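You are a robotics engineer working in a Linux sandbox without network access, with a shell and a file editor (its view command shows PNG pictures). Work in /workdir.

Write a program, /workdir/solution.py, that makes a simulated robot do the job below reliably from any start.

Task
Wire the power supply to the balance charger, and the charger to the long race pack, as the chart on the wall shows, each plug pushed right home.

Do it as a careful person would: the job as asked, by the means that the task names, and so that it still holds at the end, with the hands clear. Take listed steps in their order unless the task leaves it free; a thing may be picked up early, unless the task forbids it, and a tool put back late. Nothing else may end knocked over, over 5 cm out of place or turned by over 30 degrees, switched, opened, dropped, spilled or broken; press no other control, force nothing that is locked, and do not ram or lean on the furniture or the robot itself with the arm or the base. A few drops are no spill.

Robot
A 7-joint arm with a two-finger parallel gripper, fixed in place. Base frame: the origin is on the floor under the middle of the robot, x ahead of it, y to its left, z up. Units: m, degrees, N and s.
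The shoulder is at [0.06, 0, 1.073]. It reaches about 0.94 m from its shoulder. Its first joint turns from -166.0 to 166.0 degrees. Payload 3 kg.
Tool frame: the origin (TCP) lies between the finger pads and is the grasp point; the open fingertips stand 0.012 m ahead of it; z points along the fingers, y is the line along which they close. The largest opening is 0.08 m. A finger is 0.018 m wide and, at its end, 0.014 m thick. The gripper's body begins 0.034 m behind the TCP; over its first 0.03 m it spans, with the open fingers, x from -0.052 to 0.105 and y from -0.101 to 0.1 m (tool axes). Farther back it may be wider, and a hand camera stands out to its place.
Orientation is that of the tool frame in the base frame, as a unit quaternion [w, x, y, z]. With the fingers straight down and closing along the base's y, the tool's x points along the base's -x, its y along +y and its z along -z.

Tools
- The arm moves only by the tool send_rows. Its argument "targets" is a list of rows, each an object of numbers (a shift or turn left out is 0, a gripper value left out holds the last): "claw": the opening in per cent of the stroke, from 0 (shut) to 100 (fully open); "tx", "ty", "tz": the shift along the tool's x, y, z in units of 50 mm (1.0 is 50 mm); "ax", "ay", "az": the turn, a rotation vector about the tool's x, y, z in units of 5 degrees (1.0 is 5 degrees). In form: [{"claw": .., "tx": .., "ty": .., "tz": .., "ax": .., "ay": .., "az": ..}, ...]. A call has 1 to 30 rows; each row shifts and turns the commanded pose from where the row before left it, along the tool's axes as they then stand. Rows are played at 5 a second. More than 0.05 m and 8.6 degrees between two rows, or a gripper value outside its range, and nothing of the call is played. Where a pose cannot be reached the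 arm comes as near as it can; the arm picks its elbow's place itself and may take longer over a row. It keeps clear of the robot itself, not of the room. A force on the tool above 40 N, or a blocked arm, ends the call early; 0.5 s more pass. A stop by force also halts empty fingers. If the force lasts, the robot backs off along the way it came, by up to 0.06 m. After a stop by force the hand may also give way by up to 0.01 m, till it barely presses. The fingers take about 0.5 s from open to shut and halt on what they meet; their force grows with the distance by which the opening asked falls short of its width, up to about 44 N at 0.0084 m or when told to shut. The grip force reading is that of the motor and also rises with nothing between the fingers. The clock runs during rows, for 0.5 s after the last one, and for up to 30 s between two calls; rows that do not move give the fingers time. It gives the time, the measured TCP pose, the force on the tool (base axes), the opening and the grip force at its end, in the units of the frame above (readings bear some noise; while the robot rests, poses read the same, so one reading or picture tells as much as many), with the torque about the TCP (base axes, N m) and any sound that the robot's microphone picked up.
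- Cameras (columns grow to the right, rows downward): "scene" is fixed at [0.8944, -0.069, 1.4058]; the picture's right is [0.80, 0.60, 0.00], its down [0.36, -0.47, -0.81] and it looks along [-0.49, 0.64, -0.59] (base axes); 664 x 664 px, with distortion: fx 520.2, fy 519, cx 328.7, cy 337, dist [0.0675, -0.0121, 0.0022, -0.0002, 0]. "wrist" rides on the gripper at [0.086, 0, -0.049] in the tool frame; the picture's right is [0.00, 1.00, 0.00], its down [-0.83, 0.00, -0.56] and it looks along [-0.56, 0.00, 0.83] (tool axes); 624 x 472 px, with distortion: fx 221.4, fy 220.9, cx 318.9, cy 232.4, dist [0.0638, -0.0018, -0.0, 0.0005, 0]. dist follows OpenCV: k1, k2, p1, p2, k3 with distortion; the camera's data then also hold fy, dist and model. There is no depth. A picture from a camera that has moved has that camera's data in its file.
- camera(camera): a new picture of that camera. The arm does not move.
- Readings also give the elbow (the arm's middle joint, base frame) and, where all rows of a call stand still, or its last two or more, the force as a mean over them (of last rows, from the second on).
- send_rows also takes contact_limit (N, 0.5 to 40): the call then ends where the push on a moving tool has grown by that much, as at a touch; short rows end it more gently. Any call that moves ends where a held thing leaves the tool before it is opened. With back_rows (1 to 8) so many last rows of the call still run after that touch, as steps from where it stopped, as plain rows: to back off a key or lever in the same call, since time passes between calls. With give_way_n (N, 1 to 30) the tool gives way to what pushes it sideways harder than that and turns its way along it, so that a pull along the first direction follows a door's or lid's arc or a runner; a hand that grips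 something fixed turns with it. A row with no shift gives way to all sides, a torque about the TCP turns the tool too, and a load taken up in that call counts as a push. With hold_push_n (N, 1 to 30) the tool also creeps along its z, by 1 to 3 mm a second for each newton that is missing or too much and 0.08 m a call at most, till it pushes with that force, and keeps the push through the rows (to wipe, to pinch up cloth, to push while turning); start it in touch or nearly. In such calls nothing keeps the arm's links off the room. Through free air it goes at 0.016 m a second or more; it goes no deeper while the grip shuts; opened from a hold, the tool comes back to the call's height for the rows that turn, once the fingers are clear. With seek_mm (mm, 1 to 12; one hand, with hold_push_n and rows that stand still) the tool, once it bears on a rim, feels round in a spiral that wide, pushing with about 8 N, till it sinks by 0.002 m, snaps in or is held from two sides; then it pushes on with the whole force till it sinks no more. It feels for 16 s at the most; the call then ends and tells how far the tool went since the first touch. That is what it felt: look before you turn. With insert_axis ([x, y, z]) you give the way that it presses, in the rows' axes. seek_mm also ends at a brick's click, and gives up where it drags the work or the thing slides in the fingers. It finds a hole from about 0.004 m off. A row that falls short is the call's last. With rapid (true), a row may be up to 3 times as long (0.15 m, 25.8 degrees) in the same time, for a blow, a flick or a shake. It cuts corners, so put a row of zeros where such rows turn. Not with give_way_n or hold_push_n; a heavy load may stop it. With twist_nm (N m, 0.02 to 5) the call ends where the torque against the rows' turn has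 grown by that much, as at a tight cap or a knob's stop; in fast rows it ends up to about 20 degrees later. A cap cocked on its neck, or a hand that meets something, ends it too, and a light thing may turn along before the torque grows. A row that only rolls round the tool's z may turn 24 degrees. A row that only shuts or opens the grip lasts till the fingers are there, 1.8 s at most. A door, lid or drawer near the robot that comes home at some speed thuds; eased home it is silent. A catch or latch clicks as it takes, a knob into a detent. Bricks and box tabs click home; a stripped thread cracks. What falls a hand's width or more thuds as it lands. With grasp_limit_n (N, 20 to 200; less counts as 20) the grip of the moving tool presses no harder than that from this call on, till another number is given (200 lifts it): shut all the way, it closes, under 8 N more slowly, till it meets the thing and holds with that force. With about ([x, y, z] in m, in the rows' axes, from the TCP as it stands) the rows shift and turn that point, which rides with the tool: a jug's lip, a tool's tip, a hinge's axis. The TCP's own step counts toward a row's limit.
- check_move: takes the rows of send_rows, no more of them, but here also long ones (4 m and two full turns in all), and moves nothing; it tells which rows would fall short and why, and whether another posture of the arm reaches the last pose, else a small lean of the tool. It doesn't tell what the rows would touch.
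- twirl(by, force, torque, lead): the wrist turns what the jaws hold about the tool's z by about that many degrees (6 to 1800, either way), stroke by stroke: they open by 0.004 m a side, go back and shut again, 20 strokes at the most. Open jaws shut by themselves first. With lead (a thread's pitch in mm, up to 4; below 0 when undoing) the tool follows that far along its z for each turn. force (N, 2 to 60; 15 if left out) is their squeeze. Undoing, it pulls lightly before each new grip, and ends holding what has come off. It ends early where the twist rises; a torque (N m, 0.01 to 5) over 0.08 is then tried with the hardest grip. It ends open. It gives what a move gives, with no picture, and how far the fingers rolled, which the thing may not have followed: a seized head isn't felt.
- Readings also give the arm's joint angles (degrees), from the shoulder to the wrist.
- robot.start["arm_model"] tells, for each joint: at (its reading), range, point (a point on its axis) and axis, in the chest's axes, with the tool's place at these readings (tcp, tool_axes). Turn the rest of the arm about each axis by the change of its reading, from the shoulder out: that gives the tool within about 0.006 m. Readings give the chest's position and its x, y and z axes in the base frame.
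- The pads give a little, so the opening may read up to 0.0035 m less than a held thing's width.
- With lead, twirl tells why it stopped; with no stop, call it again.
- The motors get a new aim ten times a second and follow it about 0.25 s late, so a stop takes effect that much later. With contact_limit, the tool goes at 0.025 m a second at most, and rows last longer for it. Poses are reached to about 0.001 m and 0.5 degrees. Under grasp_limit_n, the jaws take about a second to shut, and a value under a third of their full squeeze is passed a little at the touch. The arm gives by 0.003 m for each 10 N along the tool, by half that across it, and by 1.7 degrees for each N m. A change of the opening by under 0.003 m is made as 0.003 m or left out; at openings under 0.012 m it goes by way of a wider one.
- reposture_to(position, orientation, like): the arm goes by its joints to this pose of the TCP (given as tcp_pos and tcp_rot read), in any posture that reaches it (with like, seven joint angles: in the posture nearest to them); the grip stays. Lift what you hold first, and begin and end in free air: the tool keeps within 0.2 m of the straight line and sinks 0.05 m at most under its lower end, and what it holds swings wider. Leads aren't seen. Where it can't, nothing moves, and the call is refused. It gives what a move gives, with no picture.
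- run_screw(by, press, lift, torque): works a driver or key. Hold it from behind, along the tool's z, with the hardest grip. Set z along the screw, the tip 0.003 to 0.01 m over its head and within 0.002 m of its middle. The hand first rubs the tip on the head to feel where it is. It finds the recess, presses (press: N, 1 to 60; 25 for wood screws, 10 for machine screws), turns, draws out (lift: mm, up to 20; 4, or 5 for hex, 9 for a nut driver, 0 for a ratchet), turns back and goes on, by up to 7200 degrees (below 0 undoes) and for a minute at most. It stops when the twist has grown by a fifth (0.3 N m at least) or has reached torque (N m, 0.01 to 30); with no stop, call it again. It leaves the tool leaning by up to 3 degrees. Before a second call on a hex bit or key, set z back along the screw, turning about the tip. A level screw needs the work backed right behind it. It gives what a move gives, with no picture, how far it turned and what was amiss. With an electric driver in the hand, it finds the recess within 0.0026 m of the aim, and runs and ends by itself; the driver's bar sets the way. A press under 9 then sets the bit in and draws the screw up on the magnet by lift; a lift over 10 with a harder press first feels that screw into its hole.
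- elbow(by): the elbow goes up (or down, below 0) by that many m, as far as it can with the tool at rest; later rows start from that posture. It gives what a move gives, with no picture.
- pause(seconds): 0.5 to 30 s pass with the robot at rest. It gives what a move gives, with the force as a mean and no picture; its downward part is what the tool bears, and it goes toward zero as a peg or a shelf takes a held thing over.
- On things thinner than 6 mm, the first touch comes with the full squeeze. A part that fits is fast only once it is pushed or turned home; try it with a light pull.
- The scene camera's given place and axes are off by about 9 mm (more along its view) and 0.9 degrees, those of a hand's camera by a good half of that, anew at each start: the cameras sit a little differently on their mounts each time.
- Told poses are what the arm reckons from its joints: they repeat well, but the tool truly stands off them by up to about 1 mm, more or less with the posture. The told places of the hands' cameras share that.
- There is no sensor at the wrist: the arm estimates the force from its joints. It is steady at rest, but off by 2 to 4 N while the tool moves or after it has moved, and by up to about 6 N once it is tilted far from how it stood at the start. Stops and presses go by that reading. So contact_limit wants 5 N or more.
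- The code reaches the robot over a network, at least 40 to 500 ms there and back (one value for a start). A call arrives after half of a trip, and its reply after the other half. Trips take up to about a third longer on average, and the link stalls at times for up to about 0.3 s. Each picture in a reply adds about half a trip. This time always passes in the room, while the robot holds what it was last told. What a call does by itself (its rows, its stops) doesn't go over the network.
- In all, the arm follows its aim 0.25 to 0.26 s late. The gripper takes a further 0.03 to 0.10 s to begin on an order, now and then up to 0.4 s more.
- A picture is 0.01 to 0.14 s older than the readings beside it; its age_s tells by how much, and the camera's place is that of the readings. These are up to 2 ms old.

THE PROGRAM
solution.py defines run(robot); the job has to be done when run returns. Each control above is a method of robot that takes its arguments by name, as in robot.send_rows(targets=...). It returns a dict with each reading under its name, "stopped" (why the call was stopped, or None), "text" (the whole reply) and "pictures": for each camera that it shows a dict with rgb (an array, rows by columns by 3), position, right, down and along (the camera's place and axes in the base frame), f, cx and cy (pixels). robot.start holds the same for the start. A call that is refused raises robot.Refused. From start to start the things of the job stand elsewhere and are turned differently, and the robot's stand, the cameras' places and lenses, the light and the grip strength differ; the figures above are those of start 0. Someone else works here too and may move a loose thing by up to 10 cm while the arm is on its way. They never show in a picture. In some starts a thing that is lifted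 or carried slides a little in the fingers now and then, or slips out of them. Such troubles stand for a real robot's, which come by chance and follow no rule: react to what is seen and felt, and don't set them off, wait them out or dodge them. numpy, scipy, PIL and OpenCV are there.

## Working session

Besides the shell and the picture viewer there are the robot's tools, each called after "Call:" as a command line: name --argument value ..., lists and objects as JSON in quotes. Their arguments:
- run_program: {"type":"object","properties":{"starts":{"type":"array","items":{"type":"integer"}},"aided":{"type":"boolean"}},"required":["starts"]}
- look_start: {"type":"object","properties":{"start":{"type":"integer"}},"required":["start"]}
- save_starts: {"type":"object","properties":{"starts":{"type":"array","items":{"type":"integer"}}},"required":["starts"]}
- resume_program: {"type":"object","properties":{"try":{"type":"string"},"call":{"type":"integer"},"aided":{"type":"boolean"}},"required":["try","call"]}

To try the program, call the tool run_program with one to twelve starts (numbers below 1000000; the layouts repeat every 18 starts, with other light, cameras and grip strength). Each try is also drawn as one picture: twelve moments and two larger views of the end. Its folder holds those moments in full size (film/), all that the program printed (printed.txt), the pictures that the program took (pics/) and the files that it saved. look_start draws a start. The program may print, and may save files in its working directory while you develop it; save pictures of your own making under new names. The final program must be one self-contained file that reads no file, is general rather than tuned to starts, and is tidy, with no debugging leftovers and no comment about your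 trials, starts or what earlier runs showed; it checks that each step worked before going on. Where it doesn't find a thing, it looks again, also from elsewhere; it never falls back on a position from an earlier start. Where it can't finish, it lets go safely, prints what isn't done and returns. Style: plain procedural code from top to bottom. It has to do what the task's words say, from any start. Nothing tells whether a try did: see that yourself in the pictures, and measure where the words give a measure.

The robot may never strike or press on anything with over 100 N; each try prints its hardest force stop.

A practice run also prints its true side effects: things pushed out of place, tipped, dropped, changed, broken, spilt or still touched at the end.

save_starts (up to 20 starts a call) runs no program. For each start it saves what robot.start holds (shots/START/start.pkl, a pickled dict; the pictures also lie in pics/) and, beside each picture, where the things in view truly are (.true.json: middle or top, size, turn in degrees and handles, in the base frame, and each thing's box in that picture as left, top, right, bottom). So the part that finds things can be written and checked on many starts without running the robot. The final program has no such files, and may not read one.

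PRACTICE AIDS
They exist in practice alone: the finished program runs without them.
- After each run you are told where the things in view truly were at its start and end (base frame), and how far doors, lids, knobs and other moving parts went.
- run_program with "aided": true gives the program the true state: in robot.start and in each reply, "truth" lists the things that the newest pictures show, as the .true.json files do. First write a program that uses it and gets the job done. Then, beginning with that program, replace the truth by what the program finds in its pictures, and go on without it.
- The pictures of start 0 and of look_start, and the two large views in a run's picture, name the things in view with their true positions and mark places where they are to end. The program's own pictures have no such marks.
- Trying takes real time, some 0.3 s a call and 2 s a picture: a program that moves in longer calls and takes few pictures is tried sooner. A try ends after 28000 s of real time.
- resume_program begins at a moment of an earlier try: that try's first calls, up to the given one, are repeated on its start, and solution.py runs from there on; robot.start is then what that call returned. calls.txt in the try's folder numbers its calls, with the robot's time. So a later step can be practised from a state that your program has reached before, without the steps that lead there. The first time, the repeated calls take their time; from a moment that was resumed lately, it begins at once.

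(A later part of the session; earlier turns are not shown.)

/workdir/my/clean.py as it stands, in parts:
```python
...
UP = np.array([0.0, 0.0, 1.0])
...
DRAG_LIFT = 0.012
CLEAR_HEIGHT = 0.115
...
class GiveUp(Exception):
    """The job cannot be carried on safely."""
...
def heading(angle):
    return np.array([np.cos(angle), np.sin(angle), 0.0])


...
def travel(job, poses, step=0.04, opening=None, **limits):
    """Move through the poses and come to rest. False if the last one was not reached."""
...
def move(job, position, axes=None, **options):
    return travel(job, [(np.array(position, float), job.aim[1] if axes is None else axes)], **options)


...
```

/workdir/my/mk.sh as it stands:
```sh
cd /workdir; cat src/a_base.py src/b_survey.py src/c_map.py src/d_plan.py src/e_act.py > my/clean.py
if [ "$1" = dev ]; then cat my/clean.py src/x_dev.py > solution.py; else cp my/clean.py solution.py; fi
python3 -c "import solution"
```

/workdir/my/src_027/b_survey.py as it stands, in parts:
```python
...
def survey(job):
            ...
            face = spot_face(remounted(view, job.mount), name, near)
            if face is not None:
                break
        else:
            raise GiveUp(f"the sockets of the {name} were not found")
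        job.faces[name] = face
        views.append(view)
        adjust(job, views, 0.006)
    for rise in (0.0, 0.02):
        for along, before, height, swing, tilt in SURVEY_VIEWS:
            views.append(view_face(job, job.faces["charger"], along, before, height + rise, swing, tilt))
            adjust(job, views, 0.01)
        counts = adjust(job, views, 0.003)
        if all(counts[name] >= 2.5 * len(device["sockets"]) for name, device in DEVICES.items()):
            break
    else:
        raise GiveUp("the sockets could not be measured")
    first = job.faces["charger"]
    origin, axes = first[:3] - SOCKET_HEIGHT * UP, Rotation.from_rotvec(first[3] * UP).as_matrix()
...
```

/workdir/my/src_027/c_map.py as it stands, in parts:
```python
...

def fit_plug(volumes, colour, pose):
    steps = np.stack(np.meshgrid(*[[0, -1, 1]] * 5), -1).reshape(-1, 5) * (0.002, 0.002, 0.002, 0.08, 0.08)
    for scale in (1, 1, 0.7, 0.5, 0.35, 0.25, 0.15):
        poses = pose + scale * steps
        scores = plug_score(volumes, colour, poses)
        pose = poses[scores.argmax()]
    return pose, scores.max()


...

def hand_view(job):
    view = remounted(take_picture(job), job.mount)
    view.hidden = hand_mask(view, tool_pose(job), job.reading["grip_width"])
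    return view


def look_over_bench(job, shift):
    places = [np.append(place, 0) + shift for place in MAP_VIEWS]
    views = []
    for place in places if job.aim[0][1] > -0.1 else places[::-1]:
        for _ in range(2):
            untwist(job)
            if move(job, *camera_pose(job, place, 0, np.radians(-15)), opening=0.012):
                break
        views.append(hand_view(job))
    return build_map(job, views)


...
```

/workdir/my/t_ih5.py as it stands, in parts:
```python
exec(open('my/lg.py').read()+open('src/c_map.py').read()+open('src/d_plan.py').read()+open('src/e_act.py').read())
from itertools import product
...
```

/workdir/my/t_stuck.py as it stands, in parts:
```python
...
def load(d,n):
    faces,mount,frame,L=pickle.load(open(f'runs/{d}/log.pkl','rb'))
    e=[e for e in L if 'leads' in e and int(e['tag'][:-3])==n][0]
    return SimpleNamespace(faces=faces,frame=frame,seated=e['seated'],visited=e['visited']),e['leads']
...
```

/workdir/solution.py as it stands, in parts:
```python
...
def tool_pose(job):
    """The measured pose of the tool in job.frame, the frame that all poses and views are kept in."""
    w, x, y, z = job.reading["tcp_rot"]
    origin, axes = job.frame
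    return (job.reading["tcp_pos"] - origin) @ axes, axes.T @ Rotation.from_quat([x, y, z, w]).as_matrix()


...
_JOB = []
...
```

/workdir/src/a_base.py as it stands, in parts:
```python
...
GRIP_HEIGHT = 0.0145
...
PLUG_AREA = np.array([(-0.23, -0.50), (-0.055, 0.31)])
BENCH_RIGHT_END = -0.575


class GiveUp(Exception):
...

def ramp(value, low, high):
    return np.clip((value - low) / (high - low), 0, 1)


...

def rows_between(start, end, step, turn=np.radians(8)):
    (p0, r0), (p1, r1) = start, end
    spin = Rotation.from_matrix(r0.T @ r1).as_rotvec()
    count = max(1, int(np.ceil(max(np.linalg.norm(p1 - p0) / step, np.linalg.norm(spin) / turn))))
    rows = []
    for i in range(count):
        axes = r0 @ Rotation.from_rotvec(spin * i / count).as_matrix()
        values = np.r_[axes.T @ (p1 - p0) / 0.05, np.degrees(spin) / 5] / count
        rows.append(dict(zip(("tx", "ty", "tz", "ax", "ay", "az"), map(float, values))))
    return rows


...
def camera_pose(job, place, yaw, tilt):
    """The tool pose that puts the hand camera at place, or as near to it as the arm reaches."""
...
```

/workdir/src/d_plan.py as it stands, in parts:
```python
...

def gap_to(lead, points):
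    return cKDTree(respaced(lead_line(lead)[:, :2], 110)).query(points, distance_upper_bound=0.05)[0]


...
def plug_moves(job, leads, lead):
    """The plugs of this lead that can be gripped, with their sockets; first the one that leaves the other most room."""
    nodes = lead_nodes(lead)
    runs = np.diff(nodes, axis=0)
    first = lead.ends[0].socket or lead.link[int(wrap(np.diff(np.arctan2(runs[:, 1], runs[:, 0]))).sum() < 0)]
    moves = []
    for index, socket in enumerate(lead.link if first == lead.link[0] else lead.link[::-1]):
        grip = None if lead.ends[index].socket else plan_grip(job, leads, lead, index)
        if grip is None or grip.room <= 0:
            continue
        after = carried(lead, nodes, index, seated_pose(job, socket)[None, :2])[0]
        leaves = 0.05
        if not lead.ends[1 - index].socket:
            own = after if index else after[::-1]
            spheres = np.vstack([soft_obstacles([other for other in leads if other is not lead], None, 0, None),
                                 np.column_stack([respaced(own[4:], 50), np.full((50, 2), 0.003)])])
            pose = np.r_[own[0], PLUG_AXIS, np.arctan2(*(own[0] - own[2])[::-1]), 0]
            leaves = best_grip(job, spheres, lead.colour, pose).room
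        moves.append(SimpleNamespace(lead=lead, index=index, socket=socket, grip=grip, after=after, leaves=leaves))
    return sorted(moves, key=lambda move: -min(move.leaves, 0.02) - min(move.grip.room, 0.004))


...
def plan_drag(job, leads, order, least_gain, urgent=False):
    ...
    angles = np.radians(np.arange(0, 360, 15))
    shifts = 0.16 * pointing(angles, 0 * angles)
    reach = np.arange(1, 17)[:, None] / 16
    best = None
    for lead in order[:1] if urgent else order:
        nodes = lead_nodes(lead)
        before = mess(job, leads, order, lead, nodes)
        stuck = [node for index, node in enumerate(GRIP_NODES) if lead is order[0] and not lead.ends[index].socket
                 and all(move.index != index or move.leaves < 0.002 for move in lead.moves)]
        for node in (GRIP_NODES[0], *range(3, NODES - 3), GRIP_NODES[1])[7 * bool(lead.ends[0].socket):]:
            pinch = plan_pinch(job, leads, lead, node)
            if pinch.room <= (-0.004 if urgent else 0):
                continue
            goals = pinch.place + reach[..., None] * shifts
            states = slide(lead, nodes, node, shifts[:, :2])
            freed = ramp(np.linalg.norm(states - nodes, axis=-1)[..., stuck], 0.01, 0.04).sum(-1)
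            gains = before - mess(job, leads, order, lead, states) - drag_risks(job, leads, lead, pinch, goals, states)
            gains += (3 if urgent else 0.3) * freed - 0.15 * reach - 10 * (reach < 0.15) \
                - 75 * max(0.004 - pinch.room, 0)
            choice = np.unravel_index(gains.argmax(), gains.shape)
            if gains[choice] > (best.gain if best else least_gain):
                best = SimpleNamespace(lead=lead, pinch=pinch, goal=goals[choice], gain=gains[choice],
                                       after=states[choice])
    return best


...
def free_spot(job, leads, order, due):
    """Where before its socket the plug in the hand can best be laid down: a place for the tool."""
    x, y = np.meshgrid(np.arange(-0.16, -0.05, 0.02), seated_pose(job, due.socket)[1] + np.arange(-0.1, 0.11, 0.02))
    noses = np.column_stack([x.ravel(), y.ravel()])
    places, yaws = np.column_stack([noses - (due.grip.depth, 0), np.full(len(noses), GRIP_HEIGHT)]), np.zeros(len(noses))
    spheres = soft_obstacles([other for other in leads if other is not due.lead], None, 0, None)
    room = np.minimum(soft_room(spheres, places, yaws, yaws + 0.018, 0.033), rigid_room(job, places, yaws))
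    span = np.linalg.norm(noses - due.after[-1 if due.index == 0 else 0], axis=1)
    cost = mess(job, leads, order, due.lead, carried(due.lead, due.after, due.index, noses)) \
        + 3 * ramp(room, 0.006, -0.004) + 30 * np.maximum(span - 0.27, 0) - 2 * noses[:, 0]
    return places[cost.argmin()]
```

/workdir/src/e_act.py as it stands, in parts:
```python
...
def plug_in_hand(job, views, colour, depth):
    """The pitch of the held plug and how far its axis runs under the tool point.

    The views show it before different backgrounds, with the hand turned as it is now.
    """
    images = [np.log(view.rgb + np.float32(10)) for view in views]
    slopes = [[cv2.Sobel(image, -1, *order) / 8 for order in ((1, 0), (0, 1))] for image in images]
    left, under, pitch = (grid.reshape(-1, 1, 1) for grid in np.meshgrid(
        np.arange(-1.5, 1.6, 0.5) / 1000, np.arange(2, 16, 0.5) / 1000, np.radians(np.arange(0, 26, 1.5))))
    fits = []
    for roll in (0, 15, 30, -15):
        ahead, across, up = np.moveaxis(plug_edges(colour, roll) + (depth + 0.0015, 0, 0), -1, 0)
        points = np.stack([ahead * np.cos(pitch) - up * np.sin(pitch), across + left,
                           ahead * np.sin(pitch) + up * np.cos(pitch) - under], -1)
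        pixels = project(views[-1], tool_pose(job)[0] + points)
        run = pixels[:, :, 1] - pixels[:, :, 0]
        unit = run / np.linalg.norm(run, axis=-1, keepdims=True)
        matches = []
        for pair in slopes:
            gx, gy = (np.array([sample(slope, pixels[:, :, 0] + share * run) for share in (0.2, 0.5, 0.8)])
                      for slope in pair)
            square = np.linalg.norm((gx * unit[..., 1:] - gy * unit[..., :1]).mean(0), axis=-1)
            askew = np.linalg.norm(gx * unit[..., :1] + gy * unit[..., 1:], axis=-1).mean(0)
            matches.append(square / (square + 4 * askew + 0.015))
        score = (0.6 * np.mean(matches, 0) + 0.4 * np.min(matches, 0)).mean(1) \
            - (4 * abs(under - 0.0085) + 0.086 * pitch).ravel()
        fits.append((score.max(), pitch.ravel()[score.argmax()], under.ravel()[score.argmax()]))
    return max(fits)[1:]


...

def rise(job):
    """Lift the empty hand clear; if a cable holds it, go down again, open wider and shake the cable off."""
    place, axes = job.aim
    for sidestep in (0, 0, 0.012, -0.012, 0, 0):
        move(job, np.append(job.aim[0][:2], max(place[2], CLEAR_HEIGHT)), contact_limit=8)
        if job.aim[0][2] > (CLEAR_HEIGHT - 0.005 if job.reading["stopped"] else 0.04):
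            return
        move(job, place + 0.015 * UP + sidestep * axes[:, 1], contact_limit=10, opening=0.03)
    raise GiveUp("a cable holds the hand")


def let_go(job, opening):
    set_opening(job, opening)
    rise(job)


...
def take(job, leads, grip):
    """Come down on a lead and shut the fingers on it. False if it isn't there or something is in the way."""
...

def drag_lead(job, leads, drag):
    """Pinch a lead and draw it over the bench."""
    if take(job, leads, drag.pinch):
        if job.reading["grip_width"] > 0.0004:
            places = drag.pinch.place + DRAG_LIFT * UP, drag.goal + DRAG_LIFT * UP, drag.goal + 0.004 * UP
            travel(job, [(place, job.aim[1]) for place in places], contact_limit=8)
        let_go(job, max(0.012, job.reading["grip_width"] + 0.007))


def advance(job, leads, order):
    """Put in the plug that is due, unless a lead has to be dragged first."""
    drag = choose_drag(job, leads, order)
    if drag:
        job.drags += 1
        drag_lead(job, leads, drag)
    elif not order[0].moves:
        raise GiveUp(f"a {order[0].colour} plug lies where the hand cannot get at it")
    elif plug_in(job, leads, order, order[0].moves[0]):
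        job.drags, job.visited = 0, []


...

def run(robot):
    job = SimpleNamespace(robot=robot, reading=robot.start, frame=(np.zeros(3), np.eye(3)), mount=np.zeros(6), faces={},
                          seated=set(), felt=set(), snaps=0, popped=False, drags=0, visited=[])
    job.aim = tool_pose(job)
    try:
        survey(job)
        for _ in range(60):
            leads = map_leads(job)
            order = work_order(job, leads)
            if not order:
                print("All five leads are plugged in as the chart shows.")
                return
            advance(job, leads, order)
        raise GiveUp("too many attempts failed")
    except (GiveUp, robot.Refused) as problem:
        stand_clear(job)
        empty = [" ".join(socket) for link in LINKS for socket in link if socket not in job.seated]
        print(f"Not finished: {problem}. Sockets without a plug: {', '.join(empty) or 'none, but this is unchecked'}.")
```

```bash
cd /workdir; for s in 58 61 69 73 74 77 78 82; do echo $s $(tail -1 runs/028_start$s/dev.txt | cut -c1-600); done; tail -42 runs/028_start58/dev.txt | cut -c1-220
```

```text
58 END 7 real1580 B1 <pop> FAULTPULL B1 FELT db1 B1 R0 R0 dr2 dw3 dw3 UNTWIST FAULTDROP LAY B4x B4 B4 W3 <pop> FAULTPULL W3 FELT - FELT
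61 END 9 real1770 FAULTDROP LAY B1x B1 <pop> FAULTPULL B1 FELT db1 B1 R0 R0 dw3 R2 FAULTDROP LAY R2x <pop> FAULTPULL R2 FELT dr2 R2 B4 B4 W3 FAULTQUIT LAY
69 END 10 real2364 db1 dr2 UNTWIST FAULTDROP LAY B1x B1 B1 <pop> FAULTPULL R0 FELT dr0 R0 R0 dw3 dw3 R2 R2 db4 UNTWIST FAULTDROP LAY W3x W3 <pop> FAULTPULL W3 FELT dw3 UNTWIST dw3 db4 W3 B4 B4
73 END 10 real2151 dr2 FAULTDROP LAY B1x B1 <pop> FAULTPULL B1 FELT db1 B1 R0 R0 <pop> FAULTPULL W3 FELT dw3 W3 W3 db4 B4 FAULTDROP LAY B4x db4 dr2 db4 B4 R2 R2
74 END 10 real1876 dr2 B1 B1 R0 <pop> FAULTPULL R0 FELT dr0 <pop> FAULTPULL R0 FELT dr0 FAULTDROP LAY R0x R0 FAULTDROP LAY W3x W3 W3 B4 B4 R2 R2
77 END 10 real2413 B1 B1 R0 FAULTDROP LAY R0x db4 NOTAKE dr0 dr0 dr0 <pop> FAULTPULL R0 FELT dr0 dr0 R0 dw3 R2 R2 dw3 FAULTDROP LAY B4x B4 <pop> FAULTPULL B4 FELT db4 B4 W3 W3
78 END 9 real2562 db1 R0 R0 dr2 db1 db1 db1 <pop> FAULTPULL B1 FELT db1 db1 db1 dr2 B1 dw3 db1 B1 FAULTDROP LAY B4x B4 <pop> FAULTPULL B4 FELT - FELT db4 B4 FAULTDROP LAY W3x W3 W3 R2 FAULTQUIT LAY
82 END 10 real2529 db1 dr2 <pop> FAULTPULL B1 FELT db1 B1 dr2 dr0 dr0 dr0 B1 dr2 R0 FAULTDROP LAY R0x R0 B4 B4 dw3 FAULTDROP LAY W3x dw3 <pop> FAULTPULL W3 UNTWIST FELT - FELT dw3 dw3 W3 W3 dr2 R2 R2
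  B4 ('charger', 'OUT -')
MAP 12 t868 real73 r0:8 r2:5<4 b1:13<0 b4:11 w3:8<4 min0.60 
  order b4 w3 r2 ready True ['-119,-328,6,315,0 room28 leaves50 skew-0']
  take True dz0.1 t899 p-131,-316,15 tilt5.6 w11.1 F1,1,3 j17,-2 
  inhand 0.0 8.0 w11.1 true pitch-2 d11,-0,-7
    press True t917 p-17,-388,50 tilt6.2 w10.0 F-2,1,2 j16,14 row 3: it sank and bears again, or
  B4 ('pack', '-')
MAP 13 t941 real55 r0:8 r2:5 b1:13<0 b4:12 w3:7 min0.60 
  order w3 r2 ready True ['-147,-256,6,4,0 room17 leaves10 skew0', '-146,-198,6,-5,0 room7 leaves-4 skew0']
  take True dz-0.1 t969 p-165,-257,14 tilt8.0 w11.1 F1,-0,5 j4,-10 
  inhand 0.0 8.0 w11.0 true pitch0 d8,-0,-8
    press True t988 p-17,-343,50 tilt6.7 w11.0 F-1,-2,2 j11,13 row 3: it sank and bears again, or
  W3 ('pack', 'BAL')
MAP 14 t1012 real30 r0:8 r2:5 b1:13<0 b4:12<3 w3:8 min0.60 
  order w3 r2 ready True ['-142,-177,6,61,0 room10 leaves50 skew0']
  take True dz0.3 t1039 p-150,-193,15 tilt3.9 w11.0 F0,-1,2 j30,-2 
  inhand 1.5 8.5 w11.0 true pitch1 d7,0,-8
    press True t1056 p-17,-183,51 tilt6.2 w10.9 F0,-1,1 j18,16 row 3: it sank and bears again, or
     ['heard: pop'] t1056 p-17,-183,51 tilt6.2 w10.9 F0,-1,1 j18,16 row 3: it sank and bears again, or
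  FAULTPULL
  W3 ('charger', 'BAL')
  FELT ('charger', 'BAL') False
    press False t1121 p-19,-388,51 tilt7.5 w9.9 F-27,-0,9 j31,15 
  FELT ('pack', '-') True
MAP 15 t1146 real102 r0:8 r2:5 b1:13<0 b4:13<3 w3:9 min0.60 LOST {('charger', 'BAL')}
  order w3 r2 ready False []
  take True dz0.9 t1180 p-67,-216,14 tilt7.5 w1.9 F-1,1,4 j23,3 
    stop t1184 p-118,-230,27 tilt8.0 w1.9 F5,2,3 j24,-2 row 3: the force on the tool chang
    stop t1189 p-117,-231,91 tilt8.1 w11.6 F8,-0,-1 j10,8 row 3: the force on the tool chang
    stop t1195 p-117,-232,90 tilt7.9 w30.0 F5,-1,-2 j10,8 row 2: the force on the tool chang
    stop t1200 p-119,-230,86 tilt8.2 w29.8 F6,-4,0 j10,7 row 2: the force on the tool chang
    stop t1206 p-117,-222,88 tilt8.4 w29.6 F6,-5,-2 j9,8 row 2: the force on the tool chang
    stop t1212 p-116,-239,96 tilt8.5 w30.8 F6,4,-2 j7,8 row 2: the force on the tool chang
    stop t1218 p-118,-232,95 tilt8.5 w30.1 F6,-2,-2 j6,8 row 2: the force on the tool chang
    stop t1226 p-119,-230,93 tilt8.5 w30.0 F7,-2,-1 j7,8 row 2: the force on the tool chang
    stop t1231 p-120,-231,92 tilt8.6 w30.1 F8,0,-1 j6,8 row 2: the force on the tool chang
    stop t1235 p-121,-231,89 tilt8.7 w30.1 F6,-0,-1 j9,7 row 2: the force on the tool chang
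    stop t1237 p-124,-226,68 tilt8.7 w29.5 F3,-6,2 j16,3 row 1: the force on the tool chang
    stop t1239 p-120,-228,94 tilt9.3 w29.7 F4,-4,-0 j4,7 row 2: the force on the tool chang
    stop t1244 p-117,-238,96 tilt9.8 w30.8 F6,3,-2 j5,7 row 2: the force on the tool chang
    stop t1249 p-120,-232,98 tilt10.0 w30.2 F6,-1,-2 j2,6 row 2: the force on the tool chang
END 7 real1580 B1 <pop> FAULTPULL B1 FELT db1 B1 R0 R0 dr2 dw3 dw3 UNTWIST FAULTDROP LAY B4x B4 B4 W3 <pop> FAULTPULL W3 FELT - FELT
```

View /workdir/runs/028_start58/film.png

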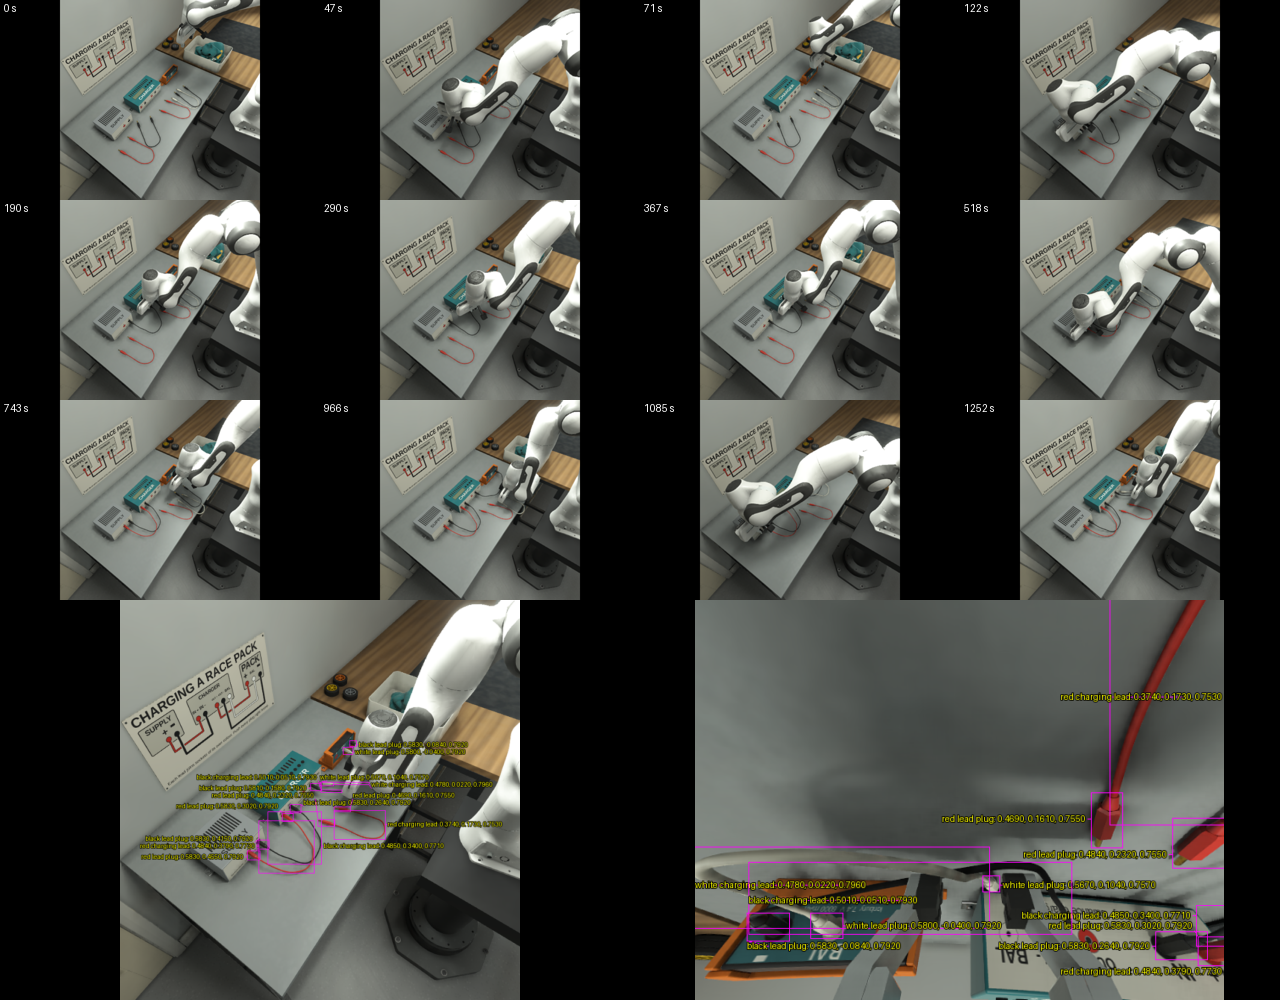

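```bash
cd /workdir && python3 - <<'EOF'
p='src/e_act.py'; s=open(p).read()
old=s[s.index('def rise'):s.index('def let_go')]
new='''def rise(job):
    """Lift the empty hand clear; if a cable holds it, go down again, open wider and give way to the pull."""
    start = job.aim[0]
    for _ in range(6):
        move(job, np.append(job.aim[0][:2], max(start[2], CLEAR_HEIGHT)), contact_limit=8)
        if job.aim[0][2] > (CLEAR_HEIGHT - 0.005 if job.reading["stopped"] else 0.04):
            return
        pull = job.reading["force"] @ job.frame[1]
        x, y, _ = job.aim[0] + 0.015 * heading(np.arctan2(pull[1], pull[0]))
        move(job, (min(x, max(start[0], -0.06)), y, start[2] + 0.015), contact_limit=10, opening=0.03)
    raise GiveUp("a cable holds the hand")


'''
s=s.replace(old,new)
old=s[s.index('def drag_lead'):s.index('def advance')]
new='''def drag_lead(job, leads, drag):
    """Pinch a lead and draw it over the bench; if something holds it back, slacken it before letting go."""
    if take(job, leads, drag.pinch):
        if job.reading["grip_width"] > 0.0004:
            places = drag.pinch.place + DRAG_LIFT * UP, drag.goal + DRAG_LIFT * UP, drag.goal + 0.004 * UP
            if not travel(job, [(place, job.aim[1]) for place in places], contact_limit=8):
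                back = places[0] - job.aim[0]
                move(job, job.aim[0] + back * 0.02 / max(np.linalg.norm(back), 0.02), contact_limit=8)
        let_go(job, max(0.012, job.reading["grip_width"] + 0.007))


'''
s=s.replace(old,new); open(p,'w').write(s)
EOF
cat my/exp2.py | head -40; grep -n "" runs/028_start58/calls.txt | sed -n '545,572p' | cut -c1-150; grep -h "stop " runs/028_*/dev.txt | cut -c1-120 | grep -v "t11[89]\|t12[0-4]" | head -40
```

```text
# solution.py = library + body; job set up from the logged survey of whichever start it is
import sys,pickle,json,numpy as np
S={}
for s in (0,4,7,11,13,15):
    faces,mount,frame,L=pickle.load(open(f'runs/007_start{s}/log.pkl','rb'))
    S[tuple(json.load(open(f'shots/{s}/pics/000_scene.json'))['position'])]=(faces,mount,frame)
src=''.join(open(f'src/{n}.py').read() for n in ('a_base','b_survey','c_map','d_plan','e_act'))
src+=f'''
from numpy import array
S={S!r}
_F=[]
def P(*a):
    if not _F: _F.append(open('dev.txt','w'))
    print(*a,file=_F[0],flush=True)
def mkjob(robot):
    c=np.array(robot.start['pictures']['scene']['position'])
    faces,mount,frame=S[min(S,key=lambda k:np.linalg.norm(c-k))]
    job = SimpleNamespace(robot=robot, reading=robot.start, heard="", frame=frame, mount=mount, faces=faces, seated=set(), random=np.random.default_rng(0))
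    job.aim = tool_pose(job)
    return job
def plugs(job,colour=None):
    o,A=job.frame
    return [np.r_[(np.array(t['centre'])-o)@A, wrap(np.radians(t['yaw']+90)-np.arctan2(A[1,0],A[0,0])), t['tilt']-90] for t in job.reading.get('truth') or [] if 'plug' in t['name'] and (colour is None or colour in t['name'])]
def near(job,p,colour=None):
    return min(plugs(job,colour),key=lambda t:np.linalg.norm(t[:3]-p))
def inhand(job):
    p,R=tool_pose(job); t=near(job,p); d=t[:3]-p
    return '%4.0f %3.0f %3d %4.1f'%(1000*d@heading(t[3]),1000*d[2],t[4],1000*job.reading['grip_width'])
'''
open('solution.py','w').write(src+open(sys.argv[1]).read())
545:545 1138.6 s camera
546:546 1140.5 s send_rows
547:547 1140.7 s camera
548:548 1142.5 s send_rows
549:549 1142.7 s camera
550:550 1144.5 s send_rows
551:551 1144.7 s camera
552:552 1146.6 s send_rows
553:553 1146.8 s camera
554:554 1170.0 s send_rows
555:555 1170.2 s camera
556:556 1174.6 s send_rows
557:557 1176.9 s send_rows
558:558 1178.8 s send_rows
559:559 1180.3 s send_rows
560:560 1184.2 s send_rows
561:561 1185.5 s send_rows
562:562 1189.2 s send_rows
563:563 1192.0 s send_rows
564:564 1195.0 s send_rows
565:565 1197.8 s send_rows
566:566 1200.7 s send_rows
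567:567 1203.4 s send_rows
568:568 1206.4 s send_rows
569:569 1209.3 s send_rows
570:570 1212.5 s send_rows
571:571 1215.6 s send_rows
572:572 1218.8 s send_rows
    stop t720 p-179,159,150 tilt-15.1 w11.6 F-1,1,1 j-66,85 SHORT
    stop t200 p-86,-193,150 tilt-14.9 w12.1 F-1,-1,1 j-66,91 SHORT
    stop t1447 p-85,-194,150 tilt-15.0 w12.1 F-0,-1,0 j-66,92 SHORT
    stop t863 p-215,-344,14 tilt0.5 w2.3 F2,1,1 j32,9 row 1: the force on the tool passe
    stop t880 p-195,89,24 tilt-2.5 w2.5 F-1,1,2 j-18,28 row 5: the force on the tool chang
```

```bash
cd /workdir && cat > my/resume.py <<'EOF'
# usage: resume.py RUN MAPNO "code run after the job is restored"
import sys,pickle,os,numpy as np
faces,mount,frame,L=pickle.load(open(f'runs/{sys.argv[1]}/log.pkl','rb'))
e=[e for e in L if 'leads' in e and int(e['tag'][:-3])==int(sys.argv[2])][0]
os.system('sh my/mk.sh dev')
np.set_printoptions(precision=12)
open('solution.py','a').write(f'''
from numpy import array
def survey(job):
    job.faces,job.mount,job.frame,job.seated={faces!r},{mount!r},{frame!r},{e['seated']!r}
    job.aim=tool_pose(job); _JOB[:]=[job]
    {sys.argv[3] if len(sys.argv)>3 else 'pass'}
''')
EOF
python3 my/resume.py 028_start58 15 "rise(job)"; python3 -c "import solution"
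```

```text
(no output)
```

Call:
resume_program --try "028_start58" --call 561 --aided true

```text
start 58: the program ran to its end; ended at 1582 s after 208 calls; force stops 0; side effects: none; picture: runs/029_start58/film.png
truly, at the start (base frame, m): red charging lead middle [0.416, 0.511, 0.753]; red lead plug middle [0.516, 0.566, 0.755], turned -83.0 degrees; red lead plug middle [0.526, 0.482, 0.755], turned -83.0 degrees; black charging lead middle [0.438, 0.408, 0.753]; black lead plug middle [0.55, 0.388, 0.755], turned -122.0 degrees; black lead plug middle [0.506, 0.316, 0.755], turned -122.0 degrees; red charging lead middle [0.388, 0.17, 0.753]; red lead plug middle [0.484, 0.232, 0.755], turned -79.0 degrees; red lead plug middle [0.5, 0.149, 0.755], turned -79.0 degrees; white charging lead middle [0.379, 0.066, 0.753]; white lead plug middle [0.474, 0.112, 0.755], turned -90.0 degrees; white lead plug middle [0.489, 0.028, 0.755], turned -87.0 degrees; black charging lead middle [0.37, 0.044, 0.753]; black lead plug middle [0.483, 0.062, 0.755], turned -102.0 degrees; black lead plug middle [0.463, -0.02, 0.755], turned -103.0 degrees; teal club t-shirt middle [0.463, -0.393, 0.798], its own corners (two of the hem, then the upper outer ends) [[0.471, -0.487, 0.757], [0.444, -0.383, 0.756], [0.592, -0.473, 0.766], [0.403, -0.462, 0.755]], the middle of its top edge [0.495, -0.282, 0.758], 12% lying open
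truly, at the end (base frame, m): red charging lead middle [0.484, 0.379, 0.773]; red lead plug middle [0.583, 0.455, 0.792], turned -90.0 degrees; red lead plug middle [0.583, 0.302, 0.792], turned -90.0 degrees; black charging lead middle [0.485, 0.34, 0.771]; black lead plug middle [0.583, 0.415, 0.792], turned -90.0 degrees; black lead plug middle [0.583, 0.264, 0.792], turned -90.0 degrees; red charging lead middle [0.49, 0.097, 0.776]; white charging lead middle [0.487, 0.044, 0.773]; black charging lead middle [0.502, 0.041, 0.776]
All five leads are plugged in as the chart shows.
```

```bash
cd /workdir && cut -c1-200 runs/029_start58/dev.txt; ls runs/029_start58/film | tail -4
```

```text
    stop t1189 p-117,-230,89 tilt8.1 w11.4 F7,-0,-1 j11,8 row 3: the force on the tool chang
MAP 1 t1215 real31 r0:8 r2:5 b1:14<0 b4:14<3 w3:8 min0.56 
  order w3 r2 ready False []
  take True dz0.9 t1243 p-136,-257,14 tilt7.4 w1.8 F1,-1,6 j60,-3 
  dw3 at -136,-256,14,20 to -231,-311,14 room3.7 gain1.9
  UNTWIST t1256 p-231,-311,114 tilt7.7 w11.7 F-0,-0,1 j61,21  -> t1258 p-130,-311,260 tilt8.0 w11.7 F-0,1,2 j-0,40 
    press False t1295 p-19,-388,51 tilt7.5 w9.9 F-28,0,9 j5,12 
  FELT ('pack', '-') True
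MAP 2 t1320 real65 r0:9 r2:5 b1:13<0 b4:13<3 w3:9 min0.60 
  order w3 r2 ready True ['-159,-267,6,45,0 room29 leaves50 skew0']
  take True dz0.1 t1347 p-172,-280,15 tilt5.5 w10.9 F-0,-0,3 j57,-5 
  inhand 0.0 8.5 w10.9 true pitch0 d9,0,-8
    press True t1366 p-19,-183,51 tilt6.2 w10.9 F0,-0,2 j16,16 row 3: it sank and bears again, or
  W3 ('charger', 'BAL')
MAP 3 t1390 real25 r0:8 r2:5 b1:13<0 b4:14<3 w3:10 min0.60 
  order r2 ready True ['-100,-69,6,15,0 room24 leaves2 skew0', '-116,-140,6,21,0 room21 leaves2 skew0']
  take True dz0.2 t1411 p-117,-74,15 tilt7.7 w11.0 F1,1,4 j14,2 
  inhand 0.0 8.5 w11.0 true pitch0 d11,0,-8
    press True t1428 p-17,-107,51 tilt6.2 w10.9 F-2,0,0 j13,18 row 3: it sank and bears again, or
  R2 ('charger', 'OUT +')
MAP 4 t1454 real26 r0:8 r2:7<4 b1:13<0 b4:15<3 w3:10 min0.60 
  order r2 ready False []
  take True dz0.9 t1478 p-173,-137,14 tilt6.6 w2.4 F1,-1,5 j-7,0 
  dr2 at -173,-137,14,-34 to -243,-137,14 room13.4 gain2.3
    stop t1506 p-178,161,150 tilt-15.2 w12.3 F-1,0,2 j-67,86 SHORT
  UNTWIST t1506 p-178,161,150 tilt-15.2 w12.3 F-1,0,2 j-67,86 SHORT -> t1510 p-130,161,260 tilt8.1 w12.3 F1,-0,3 j-3,49 
MAP 5 t1514 real28 r0:8 r2:6 b1:13<0 b4:14<3 w3:9 min0.60 
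  order r2 ready True ['-189,-190,6,289,0 room33 leaves50 skew0']
  take True dz0.1 t1535 p-195,-173,15 tilt2.4 w11.0 F1,1,4 j-1,4 
  inhand 0.0 9.0 w10.8 true pitch1 d12,-0,-9
    press True t1557 p-19,-298,52 tilt6.0 w10.8 F-0,1,2 j6,13 row 3: it sank and bears again, or
  R2 ('pack', '+')
MAP 6 t1581 real24 r0:8 r2:8 b1:13<0 b4:15<3<2 w3:10<2 min0.60 
END 10 real363 dw3 UNTWIST - FELT W3 R2 dr2 UNTWIST R2
08_966s.png
09_1204s.png
10_1409s.png
11_1582s.png
```

View /workdir/runs/029_start58/film.png

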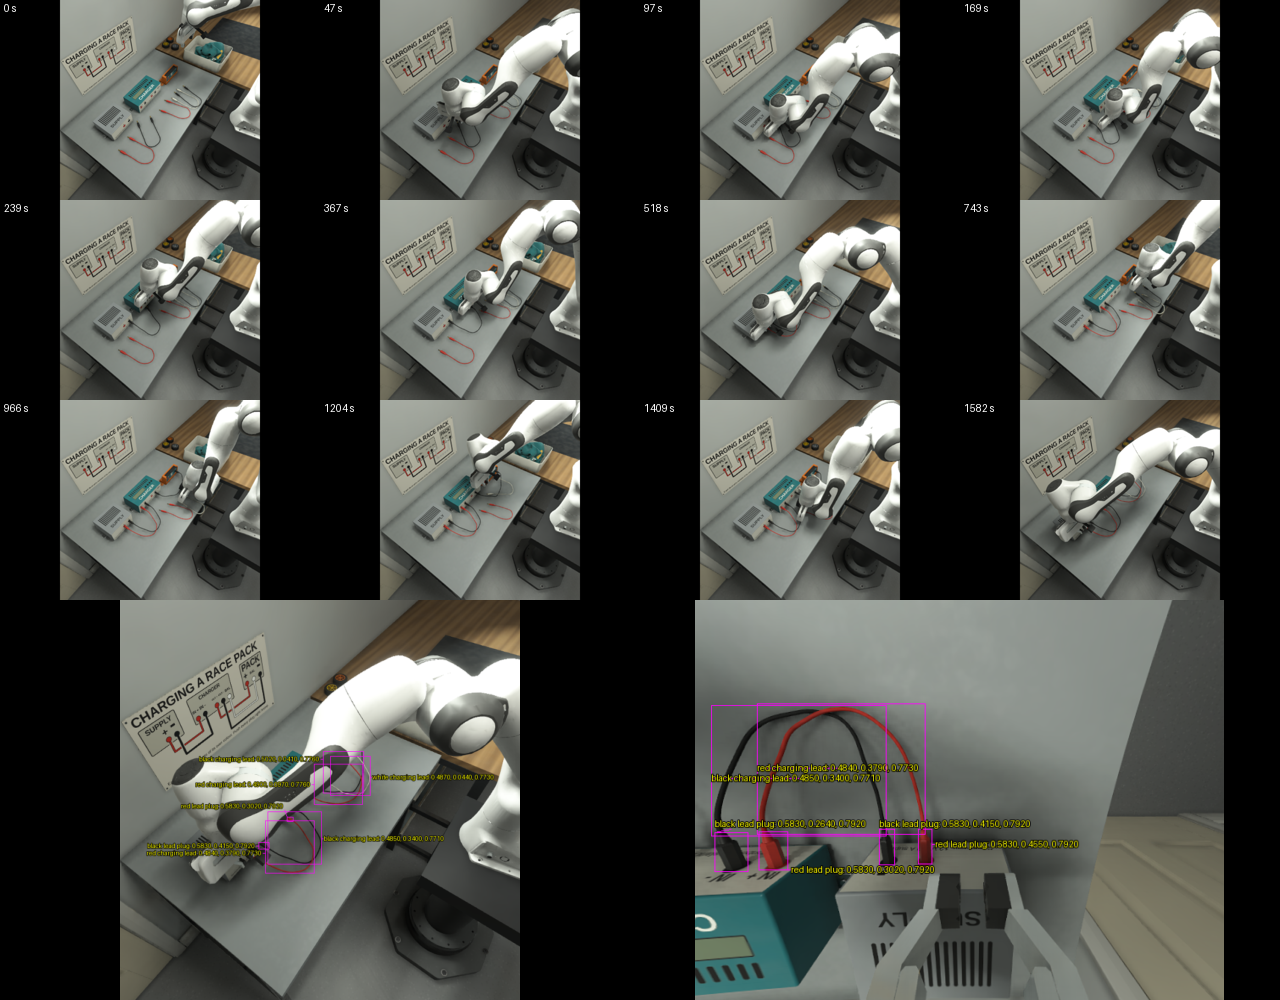

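```bash
cd /workdir && python3 - <<'EOF'
p='src/e_act.py'; s=open(p).read()
old='''            if not order:
                print("All five leads are plugged in as the chart shows.")
'''
new='''            if not order:
                move(job, *camera_pose(job, PARKING_PLACE, 0, np.radians(-15)))
                print("All five leads are plugged in as the chart shows.")
'''
assert old in s; s=s.replace(old,new); open(p,'w').write(s)
p='src/a_base.py'; s=open(p).read()
s=s.replace("BENCH_RIGHT_END = -0.575\n","BENCH_RIGHT_END = -0.575\nPARKING_PLACE = np.array([-0.13, -0.12, 0.33])\n"); open(p,'w').write(s)
p='src/d_plan.py'; s=open(p).read()
old='''    places, yaws = np.column_stack([noses - (due.grip.depth, 0), np.full(len(noses), GRIP_HEIGHT)]), np.zeros(len(noses))
'''
new='''    yaws = np.zeros(len(noses))
    places = np.column_stack([noses - (due.grip.depth, 0), yaws + GRIP_HEIGHT])
'''
assert old in s; s=s.replace(old,new); open(p,'w').write(s)
EOF
sh my/mk.sh; awk 'length>120{print FILENAME": "FNR": "length}' solution.py; wc solution.py; python3 -m pyflakes solution.py 2>&1 | head; python3 - <<'EOF'
import ast,re
s=open('/workdir/solution.py').read(); t=ast.parse(s)
names=[n.name for n in t.body if isinstance(n,(ast.FunctionDef,ast.ClassDef))]+[x.id for n in t.body if isinstance(n,ast.Assign) for x in n.targets]+[a.asname or a.name for n in t.body if isinstance(n,(ast.Import,ast.ImportFrom)) for a in n.names]
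print('once:',[n for n in names if len(re.findall(r'\b%s\b'%n,s))<2])
for f in ast.walk(t):
    if isinstance(f,ast.FunctionDef):
        st={n.id for n in ast.walk(f) if isinstance(n,ast.Name) and isinstance(n.ctx,ast.Store)}|{a.arg for a in f.args.args}
        ld={n.id for n in ast.walk(f) if isinstance(n,ast.Name) and isinstance(n.ctx,ast.Load)}
        u=st-ld-{'_'}
        if u: print(f.name,u)
        if st&set(names): print('shadow',f.name,st&set(names))
print('nodoc:',[f.name for f in t.body if isinstance(f,ast.FunctionDef) and not ast.get_docstring(f)])
EOF
grep -n "\.after\b\|\.cost\b\|\.gain\b" solution.py | cut -c1-140; sed -n 250,256p solution.py
```

```text
 1319  8592 68291 solution.py
python3.13: No module named pyflakes
once: []
shadow survey {'rise'}
shadow plan_drag {'move'}
shadow plug_in_hand {'run'}
nodoc: ['heading', 'wrap', 'ramp', 'rows_between', 'move', 'set_opening', 'as_view', 'take_picture', 'sample', 'plane_grid', 'map_values', 'pointing', 'fit_plug', 'socket_colour', 'hand_view', 'look_over_bench', 'plan_grip', 'gap_to', 'let_go', 'holds_plug', 'run']
631:                    key=lambda chosen: sum(lead.cost for lead in chosen), default=[]))
1021:            if gains[choice] > (best.gain if best else least_gain):
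1043:    span = np.linalg.norm(noses - due.after[-1 if due.index == 0 else 0], axis=1)
1044:    cost = mess(job, leads, order, due.lead, carried(due.lead, due.after, due.index, noses)) \
    """The tool pose that puts the hand camera at place, or as near to it as the arm reaches."""
    axes = hand_axes(yaw, tilt)
    position = place - axes @ np.array([0.086, 0.0, -0.049])
    wrist = from_shoulder(job, position - WRIST_LENGTH * axes[:, 2])
    return position - wrist * max(1 - WRIST_REACH[1] / np.linalg.norm(wrist), 0), axes
```

```bash
cd /workdir && python3 - <<'EOF'
def sub(p,*pairs):
    s=open(p).read()
    for a,b in pairs:
        assert a in s,(p,a); s=s.replace(a,b)
    open(p,'w').write(s)
sub('src/b_survey.py',("for rise in (0.0, 0.02):","for higher in (0.0, 0.02):"),("height + rise, swing","height + higher, swing"))
sub('src/d_plan.py',
 ("and all(move.index != index or move.leaves < 0.002 for move in lead.moves)]","and all(each.index != index or each.leaves < 0.002 for each in lead.moves)]"),
 ("key=lambda move: -min(move.leaves, 0.02) - min(move.grip.room, 0.004))","key=lambda each: -min(each.leaves, 0.02) - min(each.grip.room, 0.004))"),
 ("gain=gains[choice],\n                                       after=states[choice])","gain=gains[choice])"),
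 ("def gap_to(lead, points):\n",'def gap_to(lead, points):\n    """The distance in the plan from each point to the lead; infinite beyond 0.05."""\n'))
sub('src/e_act.py',
 ("        run = pixels[:, :, 1] - pixels[:, :, 0]\n        unit = run / np.linalg.norm(run, axis=-1, keepdims=True)","        edge = pixels[:, :, 1] - pixels[:, :, 0]\n        unit = edge / np.linalg.norm(edge, axis=-1, keepdims=True)"),
 ("share * run)","share * edge)"),
 ("def run(robot):\n",'def run(robot):\n    """Survey the bench, then map the leads and make one move at a time until all plugs are home."""\n'))
sub('src/a_base.py',
 ("def rows_between(start, end, step, turn=np.radians(8)):\n",'def rows_between(start, end, step, turn=np.radians(8)):\n    """Rows that lead straight from one pose (position, axes) to another."""\n'),
 ("def ramp(value, low, high):\n",'def ramp(value, low, high):\n    """0 at low, 1 at high, and straight in between."""\n'))
sub('src/c_map.py',
 ("def fit_plug(volumes, colour, pose):\n",'def fit_plug(volumes, colour, pose):\n    """The best pose near this one, and its score."""\n'),
 ("def look_over_bench(job, shift):\n",'def look_over_bench(job, shift):\n    """Take pictures from all the map\'s views, moved by shift, and build the map from them."""\n'),
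 ("def hand_view(job):\n",'def hand_view(job):\n    """A picture of the hand camera, with its true mounting and with what the hand hides marked."""\n'))
EOF
sh my/mk.sh; grep -n -B3 "^# -----" solution.py | cut -c1-60 | head -70; awk 'length>120{print FILENAME": "FNR": "length}' solution.py; tail -c 200 solution.py | od -c | tail -2
```

```text
82-    """The job cannot be carried on safely."""
83-
84-
85:# -------------------------------------------------------
--
115-    return level @ Rotation.from_rotvec([0, -tilt, 0]).a
116-
117-
118:# ------------------------------------------------------
--
200-    return job.reading["grip_width"]
201-
202-
203:# ------------------------------------------------------
--
256-    return position - wrist * max(1 - WRIST_REACH[1] / n
257-
258-
259:# ------------------------------------------------------
--
440-    job.faces = {name: np.append((face[:3] - origin) @ a
441-
442-
443:# ------------------------------------------------------
--
719-    raise GiveUp("not all leads were found")
720-
721-
722:# ------------------------------------------------------
--
830-    return SimpleNamespace(place=places[best], yaw=yaws[
831-
832-
833:# ------------------------------------------------------
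--
930-    return total
931-
932-
933:# ------------------------------------------------------
--
1051-    return places[cost.argmin()]
1052-
1053-
1054:# -----------------------------------------------------
--
1122-    return max(fits)[1:]
1123-
1124-
1125:# -----------------------------------------------------
0000300   e   d   '   }   .   "   )  \n
0000310
```

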